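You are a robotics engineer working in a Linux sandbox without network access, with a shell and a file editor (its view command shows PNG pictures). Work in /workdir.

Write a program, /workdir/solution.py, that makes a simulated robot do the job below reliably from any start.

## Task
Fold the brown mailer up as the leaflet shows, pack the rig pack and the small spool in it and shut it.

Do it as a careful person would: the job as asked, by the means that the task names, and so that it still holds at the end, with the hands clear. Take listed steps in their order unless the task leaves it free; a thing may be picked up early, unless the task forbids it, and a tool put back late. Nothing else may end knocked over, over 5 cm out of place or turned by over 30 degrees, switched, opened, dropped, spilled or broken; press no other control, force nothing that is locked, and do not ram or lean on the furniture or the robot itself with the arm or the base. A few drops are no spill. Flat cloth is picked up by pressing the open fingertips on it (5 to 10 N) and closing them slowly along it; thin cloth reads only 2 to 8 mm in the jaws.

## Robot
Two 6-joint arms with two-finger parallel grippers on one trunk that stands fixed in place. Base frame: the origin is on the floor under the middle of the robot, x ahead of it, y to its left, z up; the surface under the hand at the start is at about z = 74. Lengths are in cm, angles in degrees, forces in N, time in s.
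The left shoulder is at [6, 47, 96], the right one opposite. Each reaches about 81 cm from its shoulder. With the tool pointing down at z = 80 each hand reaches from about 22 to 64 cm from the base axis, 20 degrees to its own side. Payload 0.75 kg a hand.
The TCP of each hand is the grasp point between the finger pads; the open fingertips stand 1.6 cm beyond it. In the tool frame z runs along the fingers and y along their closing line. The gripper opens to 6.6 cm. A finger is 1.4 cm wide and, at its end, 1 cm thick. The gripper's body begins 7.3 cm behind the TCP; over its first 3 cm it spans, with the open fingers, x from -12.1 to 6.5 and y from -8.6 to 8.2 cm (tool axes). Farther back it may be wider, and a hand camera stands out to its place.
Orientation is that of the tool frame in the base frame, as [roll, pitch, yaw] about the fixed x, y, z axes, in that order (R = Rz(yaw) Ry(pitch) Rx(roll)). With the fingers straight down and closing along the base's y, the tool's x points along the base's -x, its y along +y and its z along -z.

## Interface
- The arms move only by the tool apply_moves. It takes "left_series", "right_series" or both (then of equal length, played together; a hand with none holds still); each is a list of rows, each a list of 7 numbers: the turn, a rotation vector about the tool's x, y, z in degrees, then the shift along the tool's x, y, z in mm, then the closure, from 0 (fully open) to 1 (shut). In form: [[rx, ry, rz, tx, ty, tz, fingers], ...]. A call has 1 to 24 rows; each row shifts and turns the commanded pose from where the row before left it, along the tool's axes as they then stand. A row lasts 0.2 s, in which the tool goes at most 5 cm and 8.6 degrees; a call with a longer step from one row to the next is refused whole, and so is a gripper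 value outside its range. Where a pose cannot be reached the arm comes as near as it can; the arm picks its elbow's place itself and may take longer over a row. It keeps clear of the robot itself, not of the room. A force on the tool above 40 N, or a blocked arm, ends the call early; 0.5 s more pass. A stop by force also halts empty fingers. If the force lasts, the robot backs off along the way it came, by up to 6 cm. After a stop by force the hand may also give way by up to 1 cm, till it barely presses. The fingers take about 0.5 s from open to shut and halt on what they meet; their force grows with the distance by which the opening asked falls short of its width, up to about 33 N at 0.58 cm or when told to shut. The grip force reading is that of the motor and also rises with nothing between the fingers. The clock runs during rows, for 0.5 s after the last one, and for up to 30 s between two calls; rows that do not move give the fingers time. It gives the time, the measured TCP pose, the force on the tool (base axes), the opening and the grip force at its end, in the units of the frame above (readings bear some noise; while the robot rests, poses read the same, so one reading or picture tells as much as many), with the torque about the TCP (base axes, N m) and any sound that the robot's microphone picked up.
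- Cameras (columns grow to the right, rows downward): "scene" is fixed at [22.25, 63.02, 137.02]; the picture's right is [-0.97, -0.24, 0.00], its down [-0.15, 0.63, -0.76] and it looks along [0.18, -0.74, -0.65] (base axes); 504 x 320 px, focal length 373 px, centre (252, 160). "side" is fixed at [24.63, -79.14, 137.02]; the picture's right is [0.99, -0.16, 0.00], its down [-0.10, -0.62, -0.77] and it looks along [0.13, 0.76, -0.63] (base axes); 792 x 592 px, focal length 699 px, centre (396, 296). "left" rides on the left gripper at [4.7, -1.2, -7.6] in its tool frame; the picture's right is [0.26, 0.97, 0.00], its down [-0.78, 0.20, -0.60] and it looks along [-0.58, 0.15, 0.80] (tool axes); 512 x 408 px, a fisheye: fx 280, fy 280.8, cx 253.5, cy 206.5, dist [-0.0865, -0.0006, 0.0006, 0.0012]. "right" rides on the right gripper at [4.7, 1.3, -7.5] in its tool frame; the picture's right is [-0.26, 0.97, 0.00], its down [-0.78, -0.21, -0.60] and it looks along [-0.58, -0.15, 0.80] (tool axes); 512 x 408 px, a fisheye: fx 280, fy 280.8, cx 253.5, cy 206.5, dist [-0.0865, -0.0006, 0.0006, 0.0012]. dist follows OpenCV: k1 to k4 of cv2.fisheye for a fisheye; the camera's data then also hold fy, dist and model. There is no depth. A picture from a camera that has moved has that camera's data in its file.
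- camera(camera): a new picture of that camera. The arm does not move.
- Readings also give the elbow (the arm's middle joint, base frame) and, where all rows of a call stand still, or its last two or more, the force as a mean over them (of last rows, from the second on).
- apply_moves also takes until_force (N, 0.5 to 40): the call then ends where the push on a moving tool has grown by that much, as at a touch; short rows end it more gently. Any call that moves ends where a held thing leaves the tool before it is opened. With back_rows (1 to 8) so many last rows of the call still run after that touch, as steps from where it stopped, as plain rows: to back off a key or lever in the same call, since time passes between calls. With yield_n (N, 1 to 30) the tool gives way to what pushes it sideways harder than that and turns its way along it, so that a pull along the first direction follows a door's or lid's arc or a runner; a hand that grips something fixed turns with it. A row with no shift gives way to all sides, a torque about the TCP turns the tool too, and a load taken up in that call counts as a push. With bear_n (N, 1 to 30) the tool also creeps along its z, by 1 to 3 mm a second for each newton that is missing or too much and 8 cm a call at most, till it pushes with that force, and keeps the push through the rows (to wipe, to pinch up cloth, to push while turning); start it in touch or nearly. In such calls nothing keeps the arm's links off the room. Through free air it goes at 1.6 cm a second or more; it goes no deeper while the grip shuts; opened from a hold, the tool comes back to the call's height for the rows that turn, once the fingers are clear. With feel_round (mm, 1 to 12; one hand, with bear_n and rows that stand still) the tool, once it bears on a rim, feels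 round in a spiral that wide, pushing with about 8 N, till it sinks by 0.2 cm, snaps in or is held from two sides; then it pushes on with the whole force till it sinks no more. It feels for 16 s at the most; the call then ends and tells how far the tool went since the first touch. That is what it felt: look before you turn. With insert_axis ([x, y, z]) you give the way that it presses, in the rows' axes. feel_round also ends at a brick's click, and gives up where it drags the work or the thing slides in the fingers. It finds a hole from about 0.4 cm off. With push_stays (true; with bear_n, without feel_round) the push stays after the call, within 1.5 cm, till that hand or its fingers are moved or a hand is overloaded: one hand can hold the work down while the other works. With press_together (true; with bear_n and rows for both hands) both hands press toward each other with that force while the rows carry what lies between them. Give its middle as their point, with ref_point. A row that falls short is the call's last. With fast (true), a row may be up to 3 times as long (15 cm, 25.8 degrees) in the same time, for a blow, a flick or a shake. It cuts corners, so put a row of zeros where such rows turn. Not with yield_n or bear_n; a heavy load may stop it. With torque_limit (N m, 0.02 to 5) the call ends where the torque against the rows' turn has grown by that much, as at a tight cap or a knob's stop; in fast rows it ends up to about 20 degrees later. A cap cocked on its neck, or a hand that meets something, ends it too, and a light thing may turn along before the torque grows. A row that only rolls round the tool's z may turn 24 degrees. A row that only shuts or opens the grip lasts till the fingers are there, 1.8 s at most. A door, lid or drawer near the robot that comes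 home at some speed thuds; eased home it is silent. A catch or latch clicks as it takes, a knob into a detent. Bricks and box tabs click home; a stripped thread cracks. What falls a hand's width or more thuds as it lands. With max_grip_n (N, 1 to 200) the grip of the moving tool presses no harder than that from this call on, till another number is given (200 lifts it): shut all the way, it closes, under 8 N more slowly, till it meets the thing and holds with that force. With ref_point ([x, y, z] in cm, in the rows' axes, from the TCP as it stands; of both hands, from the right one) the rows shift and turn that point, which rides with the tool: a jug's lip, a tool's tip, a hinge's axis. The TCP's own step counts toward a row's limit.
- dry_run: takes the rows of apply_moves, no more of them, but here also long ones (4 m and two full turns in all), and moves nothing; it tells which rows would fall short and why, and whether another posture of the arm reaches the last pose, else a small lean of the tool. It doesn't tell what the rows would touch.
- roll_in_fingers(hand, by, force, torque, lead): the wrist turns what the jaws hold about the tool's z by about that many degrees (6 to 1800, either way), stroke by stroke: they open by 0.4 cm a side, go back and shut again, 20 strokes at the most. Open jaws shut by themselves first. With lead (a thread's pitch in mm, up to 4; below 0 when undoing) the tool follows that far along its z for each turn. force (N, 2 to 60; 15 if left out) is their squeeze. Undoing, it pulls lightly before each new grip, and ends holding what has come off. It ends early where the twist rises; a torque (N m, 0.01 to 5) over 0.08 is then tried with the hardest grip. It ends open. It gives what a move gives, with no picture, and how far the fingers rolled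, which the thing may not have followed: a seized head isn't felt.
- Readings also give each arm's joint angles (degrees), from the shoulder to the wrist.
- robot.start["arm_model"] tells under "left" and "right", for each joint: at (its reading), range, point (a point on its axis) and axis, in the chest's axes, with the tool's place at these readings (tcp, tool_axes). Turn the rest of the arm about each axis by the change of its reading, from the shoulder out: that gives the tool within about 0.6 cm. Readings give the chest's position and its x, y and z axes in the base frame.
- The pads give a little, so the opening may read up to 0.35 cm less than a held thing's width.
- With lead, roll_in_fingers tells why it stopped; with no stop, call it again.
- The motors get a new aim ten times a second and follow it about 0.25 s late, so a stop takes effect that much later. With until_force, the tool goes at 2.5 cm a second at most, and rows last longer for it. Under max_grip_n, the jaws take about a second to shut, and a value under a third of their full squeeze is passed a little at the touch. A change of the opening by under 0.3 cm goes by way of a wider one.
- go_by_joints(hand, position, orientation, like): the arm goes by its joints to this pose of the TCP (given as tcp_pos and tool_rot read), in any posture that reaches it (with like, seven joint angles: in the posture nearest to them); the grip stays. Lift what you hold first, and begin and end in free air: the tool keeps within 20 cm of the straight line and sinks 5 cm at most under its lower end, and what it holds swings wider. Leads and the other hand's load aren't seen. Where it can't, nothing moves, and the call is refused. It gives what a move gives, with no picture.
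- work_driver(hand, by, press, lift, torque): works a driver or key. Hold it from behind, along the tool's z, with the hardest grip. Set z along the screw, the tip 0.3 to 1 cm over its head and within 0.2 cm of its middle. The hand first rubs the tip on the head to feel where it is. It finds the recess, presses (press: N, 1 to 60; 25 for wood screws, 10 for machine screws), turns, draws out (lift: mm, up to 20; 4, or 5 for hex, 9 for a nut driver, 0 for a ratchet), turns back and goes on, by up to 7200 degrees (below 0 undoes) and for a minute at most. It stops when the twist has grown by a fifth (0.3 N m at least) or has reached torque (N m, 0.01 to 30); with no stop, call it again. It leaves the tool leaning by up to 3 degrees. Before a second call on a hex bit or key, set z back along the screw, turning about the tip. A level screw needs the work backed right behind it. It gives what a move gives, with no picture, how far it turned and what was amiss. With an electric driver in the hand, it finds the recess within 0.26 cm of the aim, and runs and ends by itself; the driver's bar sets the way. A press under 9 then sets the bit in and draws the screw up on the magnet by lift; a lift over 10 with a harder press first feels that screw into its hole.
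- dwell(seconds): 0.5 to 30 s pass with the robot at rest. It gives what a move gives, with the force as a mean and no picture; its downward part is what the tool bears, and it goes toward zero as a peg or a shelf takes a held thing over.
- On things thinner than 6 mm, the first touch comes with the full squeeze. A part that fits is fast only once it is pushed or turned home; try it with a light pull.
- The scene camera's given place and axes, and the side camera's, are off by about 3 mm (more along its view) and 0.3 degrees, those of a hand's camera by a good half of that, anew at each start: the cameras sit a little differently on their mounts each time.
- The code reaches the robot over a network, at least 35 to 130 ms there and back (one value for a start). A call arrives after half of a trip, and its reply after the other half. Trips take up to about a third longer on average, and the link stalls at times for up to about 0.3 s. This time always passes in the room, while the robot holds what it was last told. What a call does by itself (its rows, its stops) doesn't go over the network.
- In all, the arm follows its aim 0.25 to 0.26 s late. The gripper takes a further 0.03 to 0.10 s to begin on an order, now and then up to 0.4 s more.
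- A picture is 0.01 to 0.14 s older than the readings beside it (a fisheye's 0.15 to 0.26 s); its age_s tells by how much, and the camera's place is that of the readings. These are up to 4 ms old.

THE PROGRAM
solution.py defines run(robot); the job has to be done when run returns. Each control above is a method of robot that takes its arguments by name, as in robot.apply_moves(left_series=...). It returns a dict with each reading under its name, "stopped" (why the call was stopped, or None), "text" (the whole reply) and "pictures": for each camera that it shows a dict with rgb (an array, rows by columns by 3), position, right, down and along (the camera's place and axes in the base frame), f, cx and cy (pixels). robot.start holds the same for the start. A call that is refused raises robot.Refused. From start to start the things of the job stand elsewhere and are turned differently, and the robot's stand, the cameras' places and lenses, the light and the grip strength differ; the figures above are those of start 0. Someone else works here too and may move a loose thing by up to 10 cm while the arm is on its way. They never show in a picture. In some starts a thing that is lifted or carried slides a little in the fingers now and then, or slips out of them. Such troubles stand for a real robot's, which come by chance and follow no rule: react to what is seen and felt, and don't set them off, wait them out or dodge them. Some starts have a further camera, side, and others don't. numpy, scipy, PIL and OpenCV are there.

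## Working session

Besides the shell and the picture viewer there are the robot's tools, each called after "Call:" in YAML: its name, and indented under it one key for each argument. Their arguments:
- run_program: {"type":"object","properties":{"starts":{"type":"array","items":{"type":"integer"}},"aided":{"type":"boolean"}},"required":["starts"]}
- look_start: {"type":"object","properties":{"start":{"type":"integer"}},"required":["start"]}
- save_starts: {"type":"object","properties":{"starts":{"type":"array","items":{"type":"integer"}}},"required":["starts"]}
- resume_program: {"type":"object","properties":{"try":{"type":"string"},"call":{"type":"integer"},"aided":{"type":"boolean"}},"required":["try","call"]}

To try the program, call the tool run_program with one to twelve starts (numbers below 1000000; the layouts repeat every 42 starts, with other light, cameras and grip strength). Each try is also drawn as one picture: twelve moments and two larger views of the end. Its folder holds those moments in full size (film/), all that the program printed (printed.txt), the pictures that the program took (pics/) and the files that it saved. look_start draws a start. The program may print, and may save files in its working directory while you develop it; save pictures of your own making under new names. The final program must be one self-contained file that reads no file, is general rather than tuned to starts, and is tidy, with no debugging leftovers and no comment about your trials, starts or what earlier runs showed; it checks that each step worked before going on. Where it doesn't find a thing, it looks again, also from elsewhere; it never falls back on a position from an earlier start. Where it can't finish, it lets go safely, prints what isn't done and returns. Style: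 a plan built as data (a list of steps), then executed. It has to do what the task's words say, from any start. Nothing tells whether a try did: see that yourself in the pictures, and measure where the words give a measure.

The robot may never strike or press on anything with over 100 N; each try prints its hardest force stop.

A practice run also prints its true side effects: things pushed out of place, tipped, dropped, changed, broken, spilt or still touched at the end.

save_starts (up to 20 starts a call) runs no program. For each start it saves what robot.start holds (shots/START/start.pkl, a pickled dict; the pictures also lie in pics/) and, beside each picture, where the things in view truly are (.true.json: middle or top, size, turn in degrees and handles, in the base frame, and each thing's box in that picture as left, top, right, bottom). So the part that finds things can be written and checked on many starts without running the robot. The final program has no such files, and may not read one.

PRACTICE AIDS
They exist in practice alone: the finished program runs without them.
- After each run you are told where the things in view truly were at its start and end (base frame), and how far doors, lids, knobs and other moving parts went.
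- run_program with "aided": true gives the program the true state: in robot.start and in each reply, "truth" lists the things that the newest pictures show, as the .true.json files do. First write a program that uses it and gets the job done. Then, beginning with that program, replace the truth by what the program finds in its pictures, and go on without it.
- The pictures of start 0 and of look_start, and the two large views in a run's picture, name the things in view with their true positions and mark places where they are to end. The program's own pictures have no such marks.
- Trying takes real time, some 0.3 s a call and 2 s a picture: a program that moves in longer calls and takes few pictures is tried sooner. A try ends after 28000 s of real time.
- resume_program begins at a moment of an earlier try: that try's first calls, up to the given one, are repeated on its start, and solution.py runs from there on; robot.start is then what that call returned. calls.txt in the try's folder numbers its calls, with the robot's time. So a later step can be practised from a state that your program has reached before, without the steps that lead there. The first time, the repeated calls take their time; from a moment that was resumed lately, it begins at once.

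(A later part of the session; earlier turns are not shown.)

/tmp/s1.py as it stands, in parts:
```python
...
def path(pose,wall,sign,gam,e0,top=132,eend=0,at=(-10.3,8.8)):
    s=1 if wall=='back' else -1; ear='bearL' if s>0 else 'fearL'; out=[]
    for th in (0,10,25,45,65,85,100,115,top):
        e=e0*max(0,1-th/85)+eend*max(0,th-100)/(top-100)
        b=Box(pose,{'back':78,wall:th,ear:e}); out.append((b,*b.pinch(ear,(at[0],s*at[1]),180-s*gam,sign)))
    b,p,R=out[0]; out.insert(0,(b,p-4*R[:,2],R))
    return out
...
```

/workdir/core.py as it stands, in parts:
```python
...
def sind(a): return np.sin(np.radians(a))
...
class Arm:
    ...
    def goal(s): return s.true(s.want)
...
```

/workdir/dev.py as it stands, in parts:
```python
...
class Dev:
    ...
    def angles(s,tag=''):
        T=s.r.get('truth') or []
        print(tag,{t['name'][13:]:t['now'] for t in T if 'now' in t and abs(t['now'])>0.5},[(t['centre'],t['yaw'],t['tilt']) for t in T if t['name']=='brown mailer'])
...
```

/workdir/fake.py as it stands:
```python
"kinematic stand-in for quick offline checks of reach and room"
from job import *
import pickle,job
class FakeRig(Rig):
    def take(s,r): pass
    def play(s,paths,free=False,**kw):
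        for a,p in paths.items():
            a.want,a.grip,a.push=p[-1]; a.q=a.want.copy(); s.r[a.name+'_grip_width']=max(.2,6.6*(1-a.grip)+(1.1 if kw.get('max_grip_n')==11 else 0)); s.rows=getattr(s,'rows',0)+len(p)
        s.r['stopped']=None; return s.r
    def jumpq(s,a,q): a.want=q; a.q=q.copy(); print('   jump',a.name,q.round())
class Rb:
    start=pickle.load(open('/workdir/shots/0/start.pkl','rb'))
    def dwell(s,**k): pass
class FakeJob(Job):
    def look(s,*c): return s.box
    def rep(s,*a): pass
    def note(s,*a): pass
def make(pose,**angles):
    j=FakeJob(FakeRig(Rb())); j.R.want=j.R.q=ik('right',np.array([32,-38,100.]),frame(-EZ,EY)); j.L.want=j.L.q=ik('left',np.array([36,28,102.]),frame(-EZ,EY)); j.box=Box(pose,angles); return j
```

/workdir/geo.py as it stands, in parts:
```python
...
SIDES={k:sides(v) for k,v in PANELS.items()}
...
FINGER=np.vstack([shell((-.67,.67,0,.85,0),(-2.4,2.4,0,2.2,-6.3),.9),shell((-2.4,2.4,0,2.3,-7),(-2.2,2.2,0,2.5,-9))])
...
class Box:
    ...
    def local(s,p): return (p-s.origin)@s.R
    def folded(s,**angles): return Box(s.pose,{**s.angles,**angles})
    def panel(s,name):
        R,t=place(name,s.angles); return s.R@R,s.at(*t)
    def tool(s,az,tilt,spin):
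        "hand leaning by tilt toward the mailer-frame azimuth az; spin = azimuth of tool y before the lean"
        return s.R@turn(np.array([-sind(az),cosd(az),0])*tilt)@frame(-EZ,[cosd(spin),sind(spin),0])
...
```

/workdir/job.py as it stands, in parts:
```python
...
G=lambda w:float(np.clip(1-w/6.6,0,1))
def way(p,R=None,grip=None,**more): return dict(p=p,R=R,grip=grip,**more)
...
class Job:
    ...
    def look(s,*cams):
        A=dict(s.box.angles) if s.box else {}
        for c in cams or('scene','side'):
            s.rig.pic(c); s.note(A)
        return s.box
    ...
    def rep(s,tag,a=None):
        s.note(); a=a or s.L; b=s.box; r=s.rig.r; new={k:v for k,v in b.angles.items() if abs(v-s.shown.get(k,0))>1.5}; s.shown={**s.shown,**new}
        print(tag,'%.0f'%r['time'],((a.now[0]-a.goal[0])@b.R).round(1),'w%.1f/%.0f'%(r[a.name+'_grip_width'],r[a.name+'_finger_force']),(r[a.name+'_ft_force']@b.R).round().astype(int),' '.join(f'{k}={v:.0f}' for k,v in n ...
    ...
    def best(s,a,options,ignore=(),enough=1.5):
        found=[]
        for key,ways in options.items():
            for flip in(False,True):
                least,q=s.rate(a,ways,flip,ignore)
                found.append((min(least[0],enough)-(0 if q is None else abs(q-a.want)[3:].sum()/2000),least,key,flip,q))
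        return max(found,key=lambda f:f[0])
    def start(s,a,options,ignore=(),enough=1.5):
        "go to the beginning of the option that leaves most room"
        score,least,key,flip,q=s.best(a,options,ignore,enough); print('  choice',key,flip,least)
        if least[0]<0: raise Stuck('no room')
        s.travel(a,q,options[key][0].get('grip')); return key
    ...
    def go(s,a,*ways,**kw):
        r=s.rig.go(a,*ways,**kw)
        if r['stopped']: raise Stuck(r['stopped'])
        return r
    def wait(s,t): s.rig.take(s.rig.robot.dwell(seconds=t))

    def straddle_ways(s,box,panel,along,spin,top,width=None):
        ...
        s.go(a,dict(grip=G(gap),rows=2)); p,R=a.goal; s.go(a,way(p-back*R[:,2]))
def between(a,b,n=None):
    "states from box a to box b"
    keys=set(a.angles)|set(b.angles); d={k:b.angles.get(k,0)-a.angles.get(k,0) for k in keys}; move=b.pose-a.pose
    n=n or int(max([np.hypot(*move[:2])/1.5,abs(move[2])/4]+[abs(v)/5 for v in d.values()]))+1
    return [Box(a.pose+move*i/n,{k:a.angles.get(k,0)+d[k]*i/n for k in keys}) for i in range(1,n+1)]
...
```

Call:
resume_program:
  try: "039_start0"
  call: 110
  aided: true

```text
start 0: the program ran to its end; ended at 215 s after 30 calls; force stops 0; side effects: none; picture: runs/040_start0/film.png
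truly, at the start (base frame, cm): brown mailer middle [35.6, 3.3, 74.1], turned -72.0 degrees; rig pack middle [41.0, -31.7, 75.7], turned -92.0 degrees; brown mailer inside top [36.0, 3.5, 74.3], turned -72.0 degrees; small spool middle [31.7, -31.4, 75.7], turned -92.0 degrees; brown mailer back wall middle [43.3, 5.8, 74.1], turned to -0.0 degrees (shut 90.0, open 0.0); brown mailer front wall middle [28.0, 0.9, 74.1], turned to 0.0 degrees (shut 90.0, open 0.0); brown mailer left outer wall middle [32.1, 14.5, 74.1], turned to -0.0 degrees (shut 90.0, open 0.0); blue beaded hook middle [41.2, -47.6, 75.6], turned -96.0 degrees; brown mailer left back ear middle [39.9, 16.0, 74.1], turned to 0.0 degrees (shut 90.0, open 0.0); brown mailer left front ear middle [24.8, 11.2, 74.1], turned to -0.0 degrees (shut 90.0, open 0.0); red beaded hook middle [50.9, -46.2, 75.6], turned -76.0 degrees; brown mailer left wall top middle [31.1, 17.6, 74.1], turned to -0.0 degrees (shut 90.0, open 0.0); yellow beaded hook middle [32.7, -45.8, 75.6], turned -82.0 degrees; brown mailer right outer wall middle [39.2, -7.9, 74.1], turned to -0.0 degrees (shut 90.0, open 0.0); order board middle [36.5, -31.6, 74.4], turned -92.0 degrees; brown mailer right back ear middle [46.4, -4.5, 74.1], turned to 0.0 degrees (shut 90.0, open 0.0)
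truly, at the end (base frame, cm): brown mailer middle [36.5, 16.7, 74.2], turned -86.0 degrees; rig pack middle [41.0, -31.7, 75.7], turned -92.0 degrees; brown mailer inside top [36.9, 16.8, 74.3], turned -86.0 degrees; small spool middle [31.7, -31.4, 75.7], turned -92.0 degrees; brown mailer left back ear middle [41.6, 27.8, 76.8], turned to 0.9 degrees (shut 90.0, open 0.0); brown mailer left lid wing middle [43.0, 26.8, 84.8], turned to 23.2 degrees (shut 90.0, open 0.0); brown mailer left wall top middle [35.4, 31.7, 74.2], turned to -0.0 degrees (shut 90.0, open 0.0); brown mailer left inner wall middle [35.2, 34.8, 74.3], turned to -0.0 degrees (shut 90.0, open 0.0); brown mailer left outer wall middle [35.7, 28.5, 74.2], turned to 0.7 degrees (shut 90.0, open 0.0); brown mailer left front ear middle [29.9, 27.0, 76.8], turned to -0.0 degrees (shut 90.0, open 0.0); brown mailer lid middle [44.5, 17.3, 84.6], turned to 0.0 degrees (shut 90.0, open 0.0); brown mailer back wall middle [42.4, 17.1, 77.0], turned to 74.5 degrees (shut 90.0, open 0.0); brown mailer tuck flap middle [46.5, 17.4, 91.8], turned to 0.3 degrees (shut 90.0, open 0.0); brown mailer front wall middle [30.6, 16.3, 76.9], turned to 75.5 degrees (shut 90.0, open 0.0); brown mailer right lid wing middle [45.1, 7.5, 84.6], turned to 0.5 degrees (shut 90.0, open 0.0); brown mailer right back ear middle [43.1, 6.4, 76.8], turned to -0.5 degrees (shut 90.0, open 0.0)
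truly, parts that move: brown mailer back wall turns from 90 (shut) to 0 (open) degrees: -0 at the start, -1 to 134.7 on the way, 74.5 at the end; brown mailer front wall turns from 90 (shut) to 0 (open) degrees: 0 at the start, 0 to 133.9 on the way, 75.5 at the end; brown mailer left outer wall turns from 90 (shut) to 0 (open) degrees: -0 at the start, -0 to 1.5 on the way, 0.7 at the end; brown mailer left back ear turns from 90 (shut) to 0 (open) degrees: 0 at the start, -13.5 to 69.1 on the way, 0.9 at the end; brown mailer left front ear turns from 90 (shut) to 0 (open) degrees: -0 at the start, -0 to -0 on the way, -0 at the end; brown mailer left wall top turns from 90 (shut) to 0 (open) degrees: -0 at the start, -0 to -0 on the way, -0 at the end; brown mailer right outer wall turns from 90 (shut) to 0 (open) degrees: -0 at the start, -0 to 1 on the way, 0.4 at the end; brown mailer right back ear turns from 90 (shut) to 0 (open) degrees: 0 at the start, -0.5 to 0.8 on the way, -0.5 at the end
  choice (85, 5.5, 1) False (1.2, 'table')
fork 170 [-0.1  0.   0.4] w6.6/0 [-6 -1 18]  [ 37.7  20.8 -63. ] 
   !! ['stopped in row 15 (left hand): the held thing left the tool; the comma']
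shut 176 [0.2 0.1 0.1] w0.3/33 [-2 -1  3] front=84 [ 38.2  20.6 -64. ] TILT 1
over 183 [ 0.1  0.  -0.1] w0.3/33 [-2 -1  2] front=134 [ 38.2  20.6 -64. ] 
left 188 [ 0.1 -0.  -0. ] w2.8/0 [ 0  1 -2] front=76 [ 38.1  20.6 -63. ] 
  choice (33, -1) True (0.3, 'table')
fork 194 [-0.4  0.5  0.5] w2.8/0 [-8  5 19] wingL=23 [ 38.1  20.6 -63. ] 
shut 197 [ 0.4 -0.2  0.3] w0.1/33 [ 0 -1 -3] bearL=54 [ 38.2  19.8 -64. ] TILT 1
over 208 [ 0.4 -0.   0.3] w0.1/33 [3 2 6] back=135 bearL=-13 [ 39.7  20.4 -69. ] 
left 214 [ 0.3 -0.1  0.1] w2.8/0 [ 0  2 -2] back=74 bearL=1 [ 36.5  16.7 -86. ]
```

View /workdir/runs/040_start0/film.png

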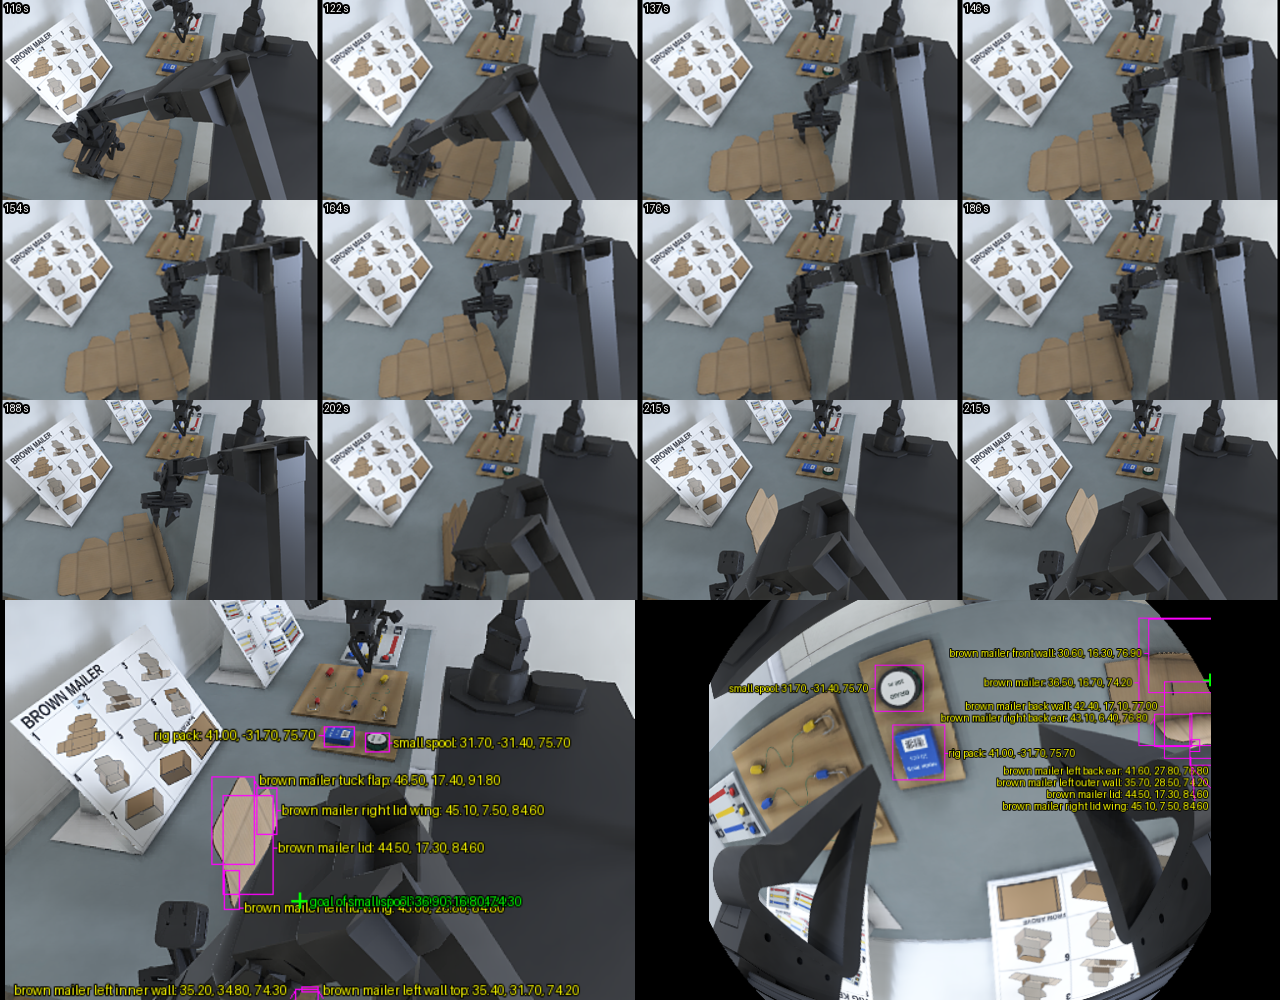

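```bash
cd /workdir; tail -2 runs/040_start0/calls.txt
```

```text
139 214.5 s camera
140 214.6 s camera
```

```bash
cd /workdir; python3 - <<'E'
s=open('job.py').read()
b=s.index("def between(")
s=s[:b]+'''    def hold(s,side):
        "the right hand presses the base down with both fingertips, at the end away from the side that is folded"
        a=s.R; box=s.box; sx=SIDE[side]; options={}
        for tilt in(20,30,38):
            for turned in(0,15,30):
                to=(SH['right']-box.origin)@box.R; az=(0 if sx<0 else 180)-turned*np.sign(to[1]*sx)
                R=box.tool(az,tilt,az-90); p=box.at(-sx*5.8,-.7,.3+.67*sind(tilt))
                options[tilt,turned]=[way(p+9*EZ,R,G(4.4)),way(p+.8*EZ),way(p,push=-24*EZ,rows=3)]
        ways=options[s.start(a,options,('base',))]
        s.go(a,ways[1],free=True); s.go(a,ways[2]); s.rep('hold',a)
    def let_go(s):
        a=s.R; p,R=a.goal; s.go(a,way(p+.5*EZ,push=0*EZ,rows=2),way(p+9*EZ),way(p+9*EZ-8*R[:,2]))
    def ear(s,ear,top=155):
        a=s.L; box=s.box; sx=SIDE[ear[-1]]; sy=1 if ear[0]=='b' else -1; begin=box.angles.get(ear,0); options={}
        mirror=lambda az:az if sx<0 else 180-az
        for lean in((180,15),(215,25),(250,25)):
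            for spin in range(0,360,45):
                def at(e,off=0):
                    k=np.clip((e-15)/55,0,1) if sy>0 else 1
                    R=box.tool(mirror(180+(lean[0]-180)*k),48+(lean[1]-48)*k,spin); b=box.folded(**{ear:e})
                    return way(touching(b,ear,(sx*11.9,sy*7.6),R,off),R,1,box=b)
                first,last=at(begin,1.2),at(80,1)
                options[lean,spin]=([way(first['p']-6*first['R'][:,2],first['R'],1),first]+[at(e) for e in np.linspace(begin,top,14)],
                                    [at(e) for e in np.linspace(top,90,6)]+[last,way(last['p']-6*last['R'][:,2])])
        push,back=options[s.start(a,{k:(v[0]+v[1])[::2] for k,v in options.items()},(ear,))]
        s.go(a,*push[1:]); s.wait(3); s.look(); s.rep('over'); s.go(a,*back); s.look(); s.rep('left')
    def side_ways(s,side,along,spin,lean):
        box=s.box; sx=SIDE[side]; out=0 if sx>0 else 180; inward=box.R@[-sx,0,0]; begin=box.angles.get('inner'+side,0)+box.angles.get('top'+side,0); ways=[]
        keys=np.array([[box.angles.get('outer'+side,0),begin,lean,0],[45,begin+12,lean,0],[80,begin+25,lean,3],[90,90,20,5.6],[90,110,12,5],[90,135,3,3.9],[90,160,0,2.4],[90,176,0,1.3]])
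        for t in np.arange(0,len(keys)-.9,.25):
            outer,fold,tilt,w=[np.interp(t,range(len(keys)),k) for k in keys.T]
            top=max(0,(fold-begin)/(180-begin)*90); b=box.folded(**{'outer'+side:outer,'top'+side:top,'inner'+side:fold-top})
            R=box.tool(out,tilt,spin); across=R[:,1]*np.sign(R[:,1]@inward)
            p=touching(b,'inner'+side,(sx*19,along),R,0,FINGER*[1,np.sign(R[:,1]@inward),1])
            ways.append(way(p-across*w/2,R,G(w),box=b))
        first=ways[0]['p']-1.2*inward
        return [way(first+5*EZ,ways[0]['R'],1),way(first)]+ways
    def side(s,side):
        a=s.L; options={(along,spin,lean):s.side_ways(side,along,spin,lean) for along in(-1.2,) for spin in(0,180) for lean in(25,)}
        ways=options[s.start(a,{k:v[::2] for k,v in options.items()},tuple(n+side for n in('outer','top','inner')))]
        for lo,hi in((1,7),(7,11),(11,15),(15,19),(19,23),(23,27),(27,99)):
            s.go(a,*ways[lo:hi]); s.look(); s.rep(f'side {hi}')
        s.go(a,dict(grip=1,rows=4)); s.look(); s.rep('squeeze')
        s.go(a,dict(grip=G(3),rows=4)); s.look(); s.rep('open')
        s.go(a,way(a.goal[0]+9*EZ)); s.look(); s.rep('left')
SIDE={'L':-1,'R':1}
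def touching(box,panel,at,R,off=0,finger=None):
    "the fingertip place from which the finger touches the panel's outer face near a point"
    finger=np.vstack([FINGER,FINGER*[1,-1,1]]) if finger is None else finger
    P,t=box.panel(panel); n,d=SIDES[panel]; q=finger@R.T@P+[*at,0]
    over=(q[:,:2]@n.T-d).max(1)<0
    return P@[*at,-.15-off-q[over,2].max()]+t
'''+s[b:]
open('job.py','w').write(s)
E
cat > /tmp/s3.py <<'E'
import sys; sys.path.insert(0,'/workdir')
from fake import *
def t(f,*a):
    try: f(*a)
    except Exception as e: print('  FAIL',repr(e))
j=make((36.5,16.7,-86),front=75,back=75); j.foot=66
t(j.hold,'L'); t(j.ear,'fearL'); j.box=j.box.folded(fearL=92); t(j.ear,'bearL'); j.box=j.box.folded(bearL=92); t(j.let_go)
print(j.best(j.L,{(x,spin):sum(j.straddle_ways(j.box,'innerL',x,spin,41),[]) for x in(-2.6,) for spin in(0,180)},('innerL','topL')))
j.box=j.box.folded(innerL=42); t(j.hold,'L'); t(j.side,'L')
for w in j.side_ways('L',-1.2,0,25)[::2]: print(j.box.local(w['p']),w['grip'])
E
time python3 /tmp/s3.py | sed 's/np.float64//g'
```

```text
  choice (20, 15) False (0.7, 'front')
  choice ((180, 15), 45) False (0.7, 'arm')
  choice ((215, 25), 135) False ((-0.0), 'joints')
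((-0.056015437587035664), (0.0, 'lid'), (-2.6, 180), False, array([ 23.03,  15.78, 134.27,   5.57,  28.7 ,  22.18]))
  choice (20, 15) False (0.7, 'front')
  choice (-1.2, 180, 25) False (-1.3, 'arm')
  FAIL Stuck('no room')
[-20.81  -1.2    5.89] 1
[-19.61  -1.2    0.89] 1.0
[-17.14  -1.2    5.76] 1.0
[-13.61  -1.2    8.57] 1.0
[-10.86  -1.2    9.06] 0.7727272727272727
[-8.17 -1.2   8.14] 0.5454545454545454
[-7.6  -1.2   6.94] 0.3484848484848485
[-7.41 -1.2   5.72] 0.1515151515151515
[-7.29 -1.2   5.26] 0.1969696969696969
[-7.27 -1.2   4.79] 0.24242424242424243
[-7.3  -1.2   4.21] 0.3257575757575757
[-7.46 -1.2   3.67] 0.40909090909090906
[-7.65 -1.2   3.12] 0.5227272727272727
[-7.95 -1.2   2.68] 0.6363636363636364
[-8.16 -1.2   2.46] 0.7196969696969697
[-8.38 -1.2   2.3 ] 0.803030303030303
real	0m4.149s
user	0m4.024s
sys	0m0.136s
```

```bash
cd /workdir; ls; wc -l *.py
```

```text
__pycache__
ck
core.py
dev.py
exp.py
fake.py
geo.py
job.py
last.sh
pics
runs
shots
solution.py
start0
tools
view
  262 core.py
   69 dev.py
  107 exp.py
   19 fake.py
   65 geo.py
  218 job.py
    7 solution.py
  747 total
```

```bash
cd /workdir; cat core.py
```

```text
import numpy as np, cv2, pickle, re
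from scipy.spatial.transform import Rotation as Rot
from scipy.optimize import least_squares
from scipy.ndimage import map_coordinates
np.set_printoptions(precision=2,suppress=True,linewidth=170)
EX,EY,EZ=np.eye(3)
TABLE=74.0
def unit(v): v=np.asarray(v,float); return v/np.linalg.norm(v)
def turn(vec):
    return cv2.Rodrigues(np.radians(np.asarray(vec,float)))[0]
def rot(axis,deg): return turn(unit(axis)*deg)
def rv(R): return np.degrees(Rot.from_matrix(R).as_rotvec())
def frame(z,y):
    z=unit(z); y=np.asarray(y,float); y=unit(y-z*(y@z)); return np.column_stack([np.cross(y,z),y,z])
def sind(a): return np.sin(np.radians(a))
def cosd(a): return np.cos(np.radians(a))
def wrap(a): return (a+180)%360-180
SH={'left':np.array([6,47,96.]),'right':np.array([6,-47,96.])}
SIGN={'left':-1,'right':1}
TOOL=np.array([[0,0,1.],[0,1,0],[-1,0,0]])
LO=np.array([-175,-104,2,-175,-105,-175.]);HI=np.array([175,70,178,175,126,175.])
TIP=1.6
def fk(h,q):
    s=SIGN[h]; A=turn(EZ*s*q[0]); e=SH[h]+A@turn(EY*q[1])@[5.955,0,30]; B=A@turn(EY*(q[1]+q[2]-90)); w=e+B@[30,0,0]
    R=B@turn(EX*s*q[3])@turn(EY*q[4])@turn(EX*s*q[5])@TOOL
    return w+19.97*R[:,2],R
def ik(h,p,R,near=None):
    s=SIGN[h]; w=np.asarray(p)-19.97*R[:,2]-SH[h]; az=np.degrees(np.arctan2(w[1],w[0])); r=np.hypot(w[0],w[1]); D=np.linalg.norm(w); L=30.585
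    if D>60.55: return None
    q2=90-11.227-np.degrees(np.arctan2(w[2],r)+np.arccos((L*L+D*D-900)/(2*L*D)))
    q4=191.227-np.degrees(np.arccos((L*L+900-D*D)/(2*L*30)))
    M=(turn(EZ*az)@turn(EY*(q2+q4-90))).T@R@TOOL.T
    b=np.degrees(np.arccos(np.clip(M[0,0],-1,1))); a=np.degrees(np.arctan2(M[1,0],-M[2,0])); c=np.degrees(np.arctan2(M[0,1],M[0,2]))
    sols=[np.array([s*az,q2,q4,s*a,b,s*c]),np.array([s*az,q2,q4,wrap(s*a+180),-b,wrap(s*c+180)])]
    return sols[0] if near is None else min(sols,key=lambda q:abs(q-near).sum())
def read_pose(r,h): return np.array(r[h+'_tcp_pos']), Rot.from_euler('xyz',r[h+'_tool_rot'],degrees=True).as_matrix()
def read_joints(r,h):
    q=np.delete(np.array(r[h+'_joint angles']),2); return q
def project(c,P):
    q=(np.asarray(P)-c['position'])@np.array([c['right'],c['down'],c['along']]).T
    if c.get('model')=='fisheye':
        r=np.hypot(q[...,0],q[...,1])+1e-9; th=np.minimum(np.arctan2(r,q[...,2]),1.6); k=c['dist']; t2=th*th
        d=th*(1+t2*(k[0]+t2*(k[1]+t2*(k[2]+t2*k[3]))))/r
        return np.stack([c['cx']+c['f']*d*q[...,0],c['cy']+c['fy']*d*q[...,1]],-1)
    z=np.maximum(q[...,2],1e-3)
    return np.stack([c['cx']+c['f']*q[...,0]/z,c['cy']+c['f']*q[...,1]/z],-1)
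def moved(c,shift,R,about):
    o=dict(c); o['position']=about+R@(c['position']-about)+shift
    for k in('right','down','along'): o[k]=R@c[k]
    return o

def grav(h,q):
    "torque (Nm) that gravity puts on each joint, in the joint's + direction"
    s=SIGN[h]; A=turn(EZ*s*q[0]); e=A@turn(EY*q[1])@[5.955,0,30]; B=A@turn(EY*(q[1]+q[2]-90)); w=e+B@[30,0,0]; C=B@turn(EX*s*q[3]); R=C@turn(EY*q[4])@turn(EX*s*q[5])@TOOL
    ax=[EZ*s,A[:,1],A[:,1],s*B[:,0],C[:,1],s*R[:,2]]; at=[0*e,0*e,e,w,w,w]
    ms=[(1,.79,.69*e),(2,.74,e+(w-e)*.62),(5,.75,w+R@[-.5,0,8.5])]
    return np.array([sum(m*.0981*((c-at[j])[0]*ax[j][1]-(c-at[j])[1]*ax[j][0]) for k,m,c in ms if k>=j) for j in range(6)])
class Arm:
    def __init__(s,name,r):
        s.name=name; s.cal=np.zeros(12); s.grip=0.
        s.aim=read_pose(r,name); s.q=read_joints(r,name); s.want=s.q.copy(); s.dir=np.zeros(6)
        s.edge=np.zeros((2,6)); s.seen=np.ones((2,6))
    def true(s,q,cal=None):
        "fingertip point and tool axes at the read joint angles q"
        cal=s.cal if cal is None else cal
        p,R=fk(s.name,q+cal[:6]); return p+cal[6:9]+TIP*R[:,2],R
    def solve(s,p,R,near=None):
        q=ik(s.name,p-s.cal[6:9]-TIP*R[:,2],R,None if near is None else near+s.cal[:6])
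        if q is None: return None
        q=q-s.cal[:6]
        return q if (q>LO+1).all() and (q<HI-1).all() else None
    @property
    def goal(s): return s.true(s.want)
    @property
    def now(s): return s.true(s.q)
    def lag(s,q,d):
        "expected reading minus command for joints that last moved in direction d"
        g=grav(s.name,q)
        mid=np.array([0,.15,.35,0,0,0])+g*[0,.17,0,.7,.5,0]; half=np.array([.17,.55+.08*abs(g[1]),.45,.22,.22,.22])
        return mid-d*half+s.edge[0]*(1+d)/2+s.edge[1]*(1-d)/2
    push=np.zeros(3)
    def commands(s,path):
        out=[]; at=s.q.copy(); d=s.dir.copy()
        for q,_,F in path:
            dq=q-at; mv=abs(dq)>.08
            d=np.where(mv,np.sign(dq),d); at=np.where(mv,q,at); e=d.copy(); bend=0
            if F.any():
                T=jacobian(s.name,q)[:3].T@F*1.8/np.pi; bend=T/KP
                e*=max(0,1-np.linalg.norm(F)/8)
            out.append((q-s.lag(q,e)+bend,d.copy()))
        return out

class Rig:
    def __init__(s,robot):
        s.robot=robot; s.r=robot.start; s.arms={h:Arm(h,s.r) for h in SH}; s.calls=0; s.log=[]
        s.L,s.R=s.arms['left'],s.arms['right']
    def __getstate__(s):
        return {k:v for k,v in s.__dict__.items() if k not in('robot','log')}
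    def take(s,r):
        s.calls+=1; s.r={k:v for k,v in r.items() if k!='pictures'}
        for h,a in s.arms.items():
            q=read_joints(r,h); fine=ik(h,*read_pose(r,h),q)
            a.q=fine if fine is not None and abs(fine-q).max()<.3 else q
        extra=[l for l in r['text'].split('\n') if not l.startswith(('time','left_','right_','chest','left joints','right joints','stops so far'))]
        if extra or r['stopped']: print('   !!',[e[:70] for e in extra])
    def jump(s,a,p,R):
        s.jumpq(a,a.solve(np.asarray(p,float),R,a.want))
    def jumpq(s,a,q):
        pc,Rc=fk(a.name,q)
        s.take(s.robot.go_by_joints(hand=a.name,position=pc.tolist(),orientation=Rot.from_matrix(Rc).as_euler('xyz',degrees=True).tolist(),like=np.insert(q,2,0).tolist()))
        a.aim=(pc,Rc); a.want=q; a.dir=np.zeros(6); a.push=np.zeros(3)
    def line(s,a,ways,step=3.,ang=6.):
        "joint rows through the fingertip poses ways"
        p,R=a.goal; g=a.grip; q=a.want; F=a.push; out=[]
        for w in ways:
            if not isinstance(w,dict): w=dict(zip(('p','R','grip','step'),w))
            get=lambda k,d:d if w.get(k) is None else w[k]
            p1,R1,g1,F1=np.asarray(get('p',p),float),get('R',R),get('grip',g),np.asarray(get('push',F),float)
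            v=rv(R.T@R1); n=int(max(get('rows',1),np.ceil(np.linalg.norm(p1-p)/get('step',step)-1e-6),np.ceil(np.linalg.norm(v)/ang-1e-6)))
            for i in range(1,n+1):
                q=a.solve(p+(p1-p)*i/n,R@turn(v*i/n),q)
                if q is None: raise RuntimeError(f'{a.name} out of reach {p+(p1-p)*i/n}')
                out.append((q,g1,F+(F1-F)*i/n))
            p,R,g,F=p1,R1,g1,F1
        return out
    def play(s,paths,free=False,**kw):
        n=max(len(p) for p in paths.values())
        paths={a:p+[p[-1]]*(n-len(p)) for a,p in paths.items()}
        cmds={a:a.commands(p) for a,p in paths.items()}
        rows={a:[] for a in paths}; marks=[]; aim={a:a.aim for a in paths}
        for i in range(n):
            to={a:fk(a.name,cmds[a][i][0]) for a in paths}
            k=int(np.ceil(max([1e-3]+[max(np.linalg.norm(to[a][0]-aim[a][0])/4.9,np.linalg.norm(rv(aim[a][1].T@to[a][1]))/8.5) for a in paths])))
            for j in range(k):
                for a in paths:
                    p,R=aim[a]; v=rv(R.T@to[a][1])/(k-j); d=(to[a][0]-p)/(k-j)
                    rows[a].append([float(x) for x in(*v,*(R.T@d*10),paths[a][i][1])]); aim[a]=(p+d,R@turn(v))
                marks.append((i,dict(aim)))
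        for b in range(0,len(marks),24):
            before={a:a.q for a in paths}
            s.take(s.robot.apply_moves(**{a.name+'_series':rows[a][b:b+24] for a in paths},**kw))
            i,aims=marks[min(b+23,len(marks)-1)]
            for a in paths:
                a.aim=aims[a]; a.want,a.grip,a.push=paths[a][i]; a.dir=cmds[a][i][1]
                s.log.append((a.name,free,a.want,cmds[a][i][0],a.q,a.dir,s.r[a.name+'_ft_force']))
                if free and b+24>=len(marks):
                    prev=paths[a][i-2][0] if i>=2 else before[a]
                    err=a.q-a.want
                    for j in range(6):
                        if (a.want[j]-prev[j])*a.dir[j]>.4 and abs(err[j])<2:
                            e=int(a.dir[j]<0); a.seen[e,j]+=1; a.edge[e,j]+=err[j]*max(.25,1/a.seen[e,j])
            if 'out of reach' in s.r['text']: raise RuntimeError('fell short')
            if s.r['stopped']:
                for a in paths: a.aim=read_pose(s.r,a.name); a.want=a.q.copy(); a.push=np.zeros(3)
                if 'left the tool' in s.r['stopped']:
                    i=marks[min(b+int(re.search(r'row (\d+)',s.r['stopped'])[1])-1,len(marks)-1)][0]
                    for a in paths: s.jumpq(a,cmds[a][i][0]); a.want,a.grip,a.push=paths[a][i]; a.dir=cmds[a][i][1]
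                    return s.play({a:p[min(i+1,n-1):] for a,p in paths.items()},free,**kw)
                break
        return s.r
    def go(s,a,*ways,step=3.,ang=6.,free=False,**kw):
        return s.play({a:s.line(a,ways,step,ang)},free,**kw)
    def pic(s,cam):
        c=s.robot.camera(camera=cam); s.calls+=1; s.r['truth']=c.get('truth'); p=c['pictures'][cam]
        if cam in s.arms: p['q']=s.arms[cam].q.copy(); p['hand']=cam
        return p
    def camera_of(s,p,cal=None):
        "the picture's camera at its calibrated place"
        a=s.arms[p['hand']]; cal=a.cal if cal is None else cal
        p0,R0=a.true(p['q'],np.zeros(12)); p1,R1=a.true(p['q'],cal)
        return moved(p,p1-p0+R1@cal[9:12],R1@R0.T,p0)

HALF=[(0,26.2),(5.1,26.2),(6.2,25.9),(7.0,25.1),(7.3,24),(7.3,21.05),(7.85,21.05),(7.85,20.35),(12.7,18.65),(12.7,15.5),(11.5,13.7),(10.3,12.4),(9,11.55),(8.4,11.2),(8.55,10.8),(10.8,10.65),(13.3,9.2),(13.3,6),(13.1,5.35),(14.7,5.3),(14.7,4.95),(20.95,4.6),(20.95,.95),(21.3,.9),(21.3,-.9),(20.95,-.95),(20.95,-4.6),(14.7,-4.95),(14.7,-5.3),(13.1,-5.35),(13.3,-6),(13.3,-9.15),(10.8,-10.6),(8.55,-10.75),(8.55,-10.95),(1.05,-10.95),(.75,-10.2),(0,-9.9)]
OUT=np.array(HALF+[(-x,y) for x,y in HALF[-2:0:-1]],float)
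def samples(step=.5):
    P=[];N=[]
    for a,b in zip(OUT,np.roll(OUT,-1,0)):
        L=np.linalg.norm(b-a); n=int(L/step)
        if L<1: continue
        t=(b-a)/L
        for k in range(n): P.append([*(a+(b-a)*(k+.5)/n),0]); N.append([-t[1],t[0],0])
    return np.array(P),np.array(N)
P2,N2=samples()
def brownness(rgb):
    im=cv2.GaussianBlur(rgb.astype(np.float32),(0,0),.8)
    return (im[...,0]-im[...,2])/(im.sum(-1)+30), im.sum(-1)
def fit_flat(c,pose,about,ranges=(34,26,18,12,8,5,3,3)):
    Rz=turn(EZ*pose[2]); N=N2@Rz.T; P=P2@Rz.T+[pose[0],pose[1],TABLE+.3]
    P[:,2]-=.25*(((c['position']-P)*N).sum(1)>0)
    f,lum=brownness(c['rgb']); x=np.zeros(6); dark=.55*np.percentile(lum,70)
    cam=lambda x:moved(c,x[:3],turn(x[3:]),about)
    for rng in ranges:
        m=cam(x); u=project(m,P); T=np.cross(N,EZ); t=project(m,P+T*.1)-u; n=np.c_[-t[:,1],t[:,0]]; n/=np.linalg.norm(n,axis=1,keepdims=True)+1e-9
        n*=np.sign((n*(project(m,P+N*.1)-u)).sum(1))[:,None]
        s=np.arange(-rng-3,rng+3.01,.5); uv=u[:,None]+n[:,None]*s[None,:,None]
        F=map_coordinates(f,[uv[...,1],uv[...,0]],order=1,cval=np.nan); L=map_coordinates(lum,[uv[...,1],uv[...,0]],order=1,cval=0)
        G=np.nan_to_num(np.where((L[:,12:]>dark)&(L[:,:-12]>dark),F[:,3:-9]-F[:,9:-3],0)); k=G.argmax(1); ok=(G.max(1)>.06)&((P-m['position'])@m['along']>1)
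        w=np.maximum(G-.6*G.max(1,keepdims=True),0)*(abs(np.arange(G.shape[1])-k[:,None])<=5)
        tgt=u+n*((w*s[6:-6]).sum(1)/(w.sum(1)+1e-9))[:,None]
        res=lambda x:np.r_[((project(cam(x),P[ok])-tgt[ok])*n[ok]).sum(1),x[:3]/2,x[3:]/10]
        r=least_squares(res,x,loss='cauchy',f_scale=max(.7,rng/5)); x=r.x
    e=abs(res(x)[:-6])
    return cam(x),int((e<1).sum()),np.linalg.inv(r.jac.T@r.jac)
def axes(c): return np.array([c['right'],c['down'],c['along']]).T
def calibrate(rig,a,shots):
    "shots: (picture, true camera, covariance)"
    sd=np.array([2,1,1,4,4,4,.7,.7,.7,.18,.18,.18])
    def res(cal,w=True):
        out=[]
        for p,c,cov in shots:
            m=rig.camera_of(p,cal); tip=a.true(p['q'],cal)[0]; D=axes(c)@axes(m).T
            e=np.r_[c['position']+D@(tip-m['position'])-tip,rv(D)]
            out.append(np.linalg.solve(np.linalg.cholesky(cov*2+np.diag([.1]*3+[.3]*3)**2),e) if w else e)
        return np.r_[np.ravel(out),cal/sd] if w else np.array(out)
    a.cal=least_squares(res,a.cal,loss='soft_l1',f_scale=2).x
    return res(a.cal,False)

def jacobian(h,q):
    p,R=fk(h,q); J=np.zeros((6,6))
    for j in range(6):
        e=np.zeros(6); e[j]=.01; p1,R1=fk(h,q+e); J[:,j]=np.r_[p1-p,rv(R1@R.T)]/.01
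    return J
KP=np.array([2.6,4.4,5.5,.9,1.7,.5])
def drop(R,grip=1):
    "how far the lowest corner of the fingertips lies under their middle"
    return .67*abs(R[2,0])+(.8+3.4*(1-grip))*abs(R[2,1])
def torques(a,F):
    return (jacobian(a.name,a.q)[:3].T@F)*180/np.pi/100
def raw(rig,cmds,still=2):
    ser={}
    for a,q in cmds.items():
        p,R=a.aim; p1,R1=fk(a.name,q)
        ser[a.name+'_series']=[[float(x) for x in(*rv(R.T@R1),*(R.T@(p1-p)*10),a.grip)]]+[[0,0,0,0,0,0,float(a.grip)]]*still
        a.aim=(p1,R1)
    rig.take(rig.robot.apply_moves(**ser))
    for a in cmds:
        if rig.r['stopped']: a.aim=read_pose(rig.r,a.name)
        a.want=a.q.copy()
def force(rig,a): return np.array(rig.r.get(a.name+'_mean force') or rig.r[a.name+'_ft_force'])
def press(rig,a,F,tries=4,tol=3):
    F=np.asarray(F,float)
    q=a.q-a.lag(a.q,np.zeros(6))+torques(a,F)/KP+[0,.4,.1,0,0,0]
    for i in range(tries):
        raw(rig,{a:q}); e=F+force(rig,a)
        print('   press',force(rig,a),a.now[0])
        if np.linalg.norm(e)<tol: break
        q=q+torques(a,e*min(1,8/np.linalg.norm(e)))/KP*.8
def both(rig,ways,**kw):
    return rig.play({a:rig.line(a,w) for a,w in ways.items()},**kw)

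HINGES={'front':(None,(0,-5.15),(0,-1)),'back':(None,(0,5.15),(0,1)),'lid':('back',(0,10.95),(0,1)),'tuck':('lid',(0,20.96),(0,1))}
for side,sg in (('L',-1),('R',1)):
    for name,parent,x in (('fear','front',8.5),('bear','back',8.5),('wing','lid',7.68),('outer',None,8.83),('top','outer'+side,14.62),('inner','top'+side,15.31)):
        HINGES[name+side]=(parent,(sg*x,0),(sg,0))
def place(panel,angles):
    "rotation and shift that take a point of the flat blank's middle plane to its folded place"
    if panel is None or panel=='base': return np.eye(3),np.array([0,0,.15])
    parent,at,out=HINGES[panel]; R,t=place(parent,angles); at=np.array([*at,0.])
    H=turn(np.array([out[1],-out[0],0.])*angles.get(panel,0))
    return R@H,t+R@(at-H@at)

def flipped(q): return np.r_[q[:3],wrap(q[3]+180),-q[4],wrap(q[5]+180)]
```

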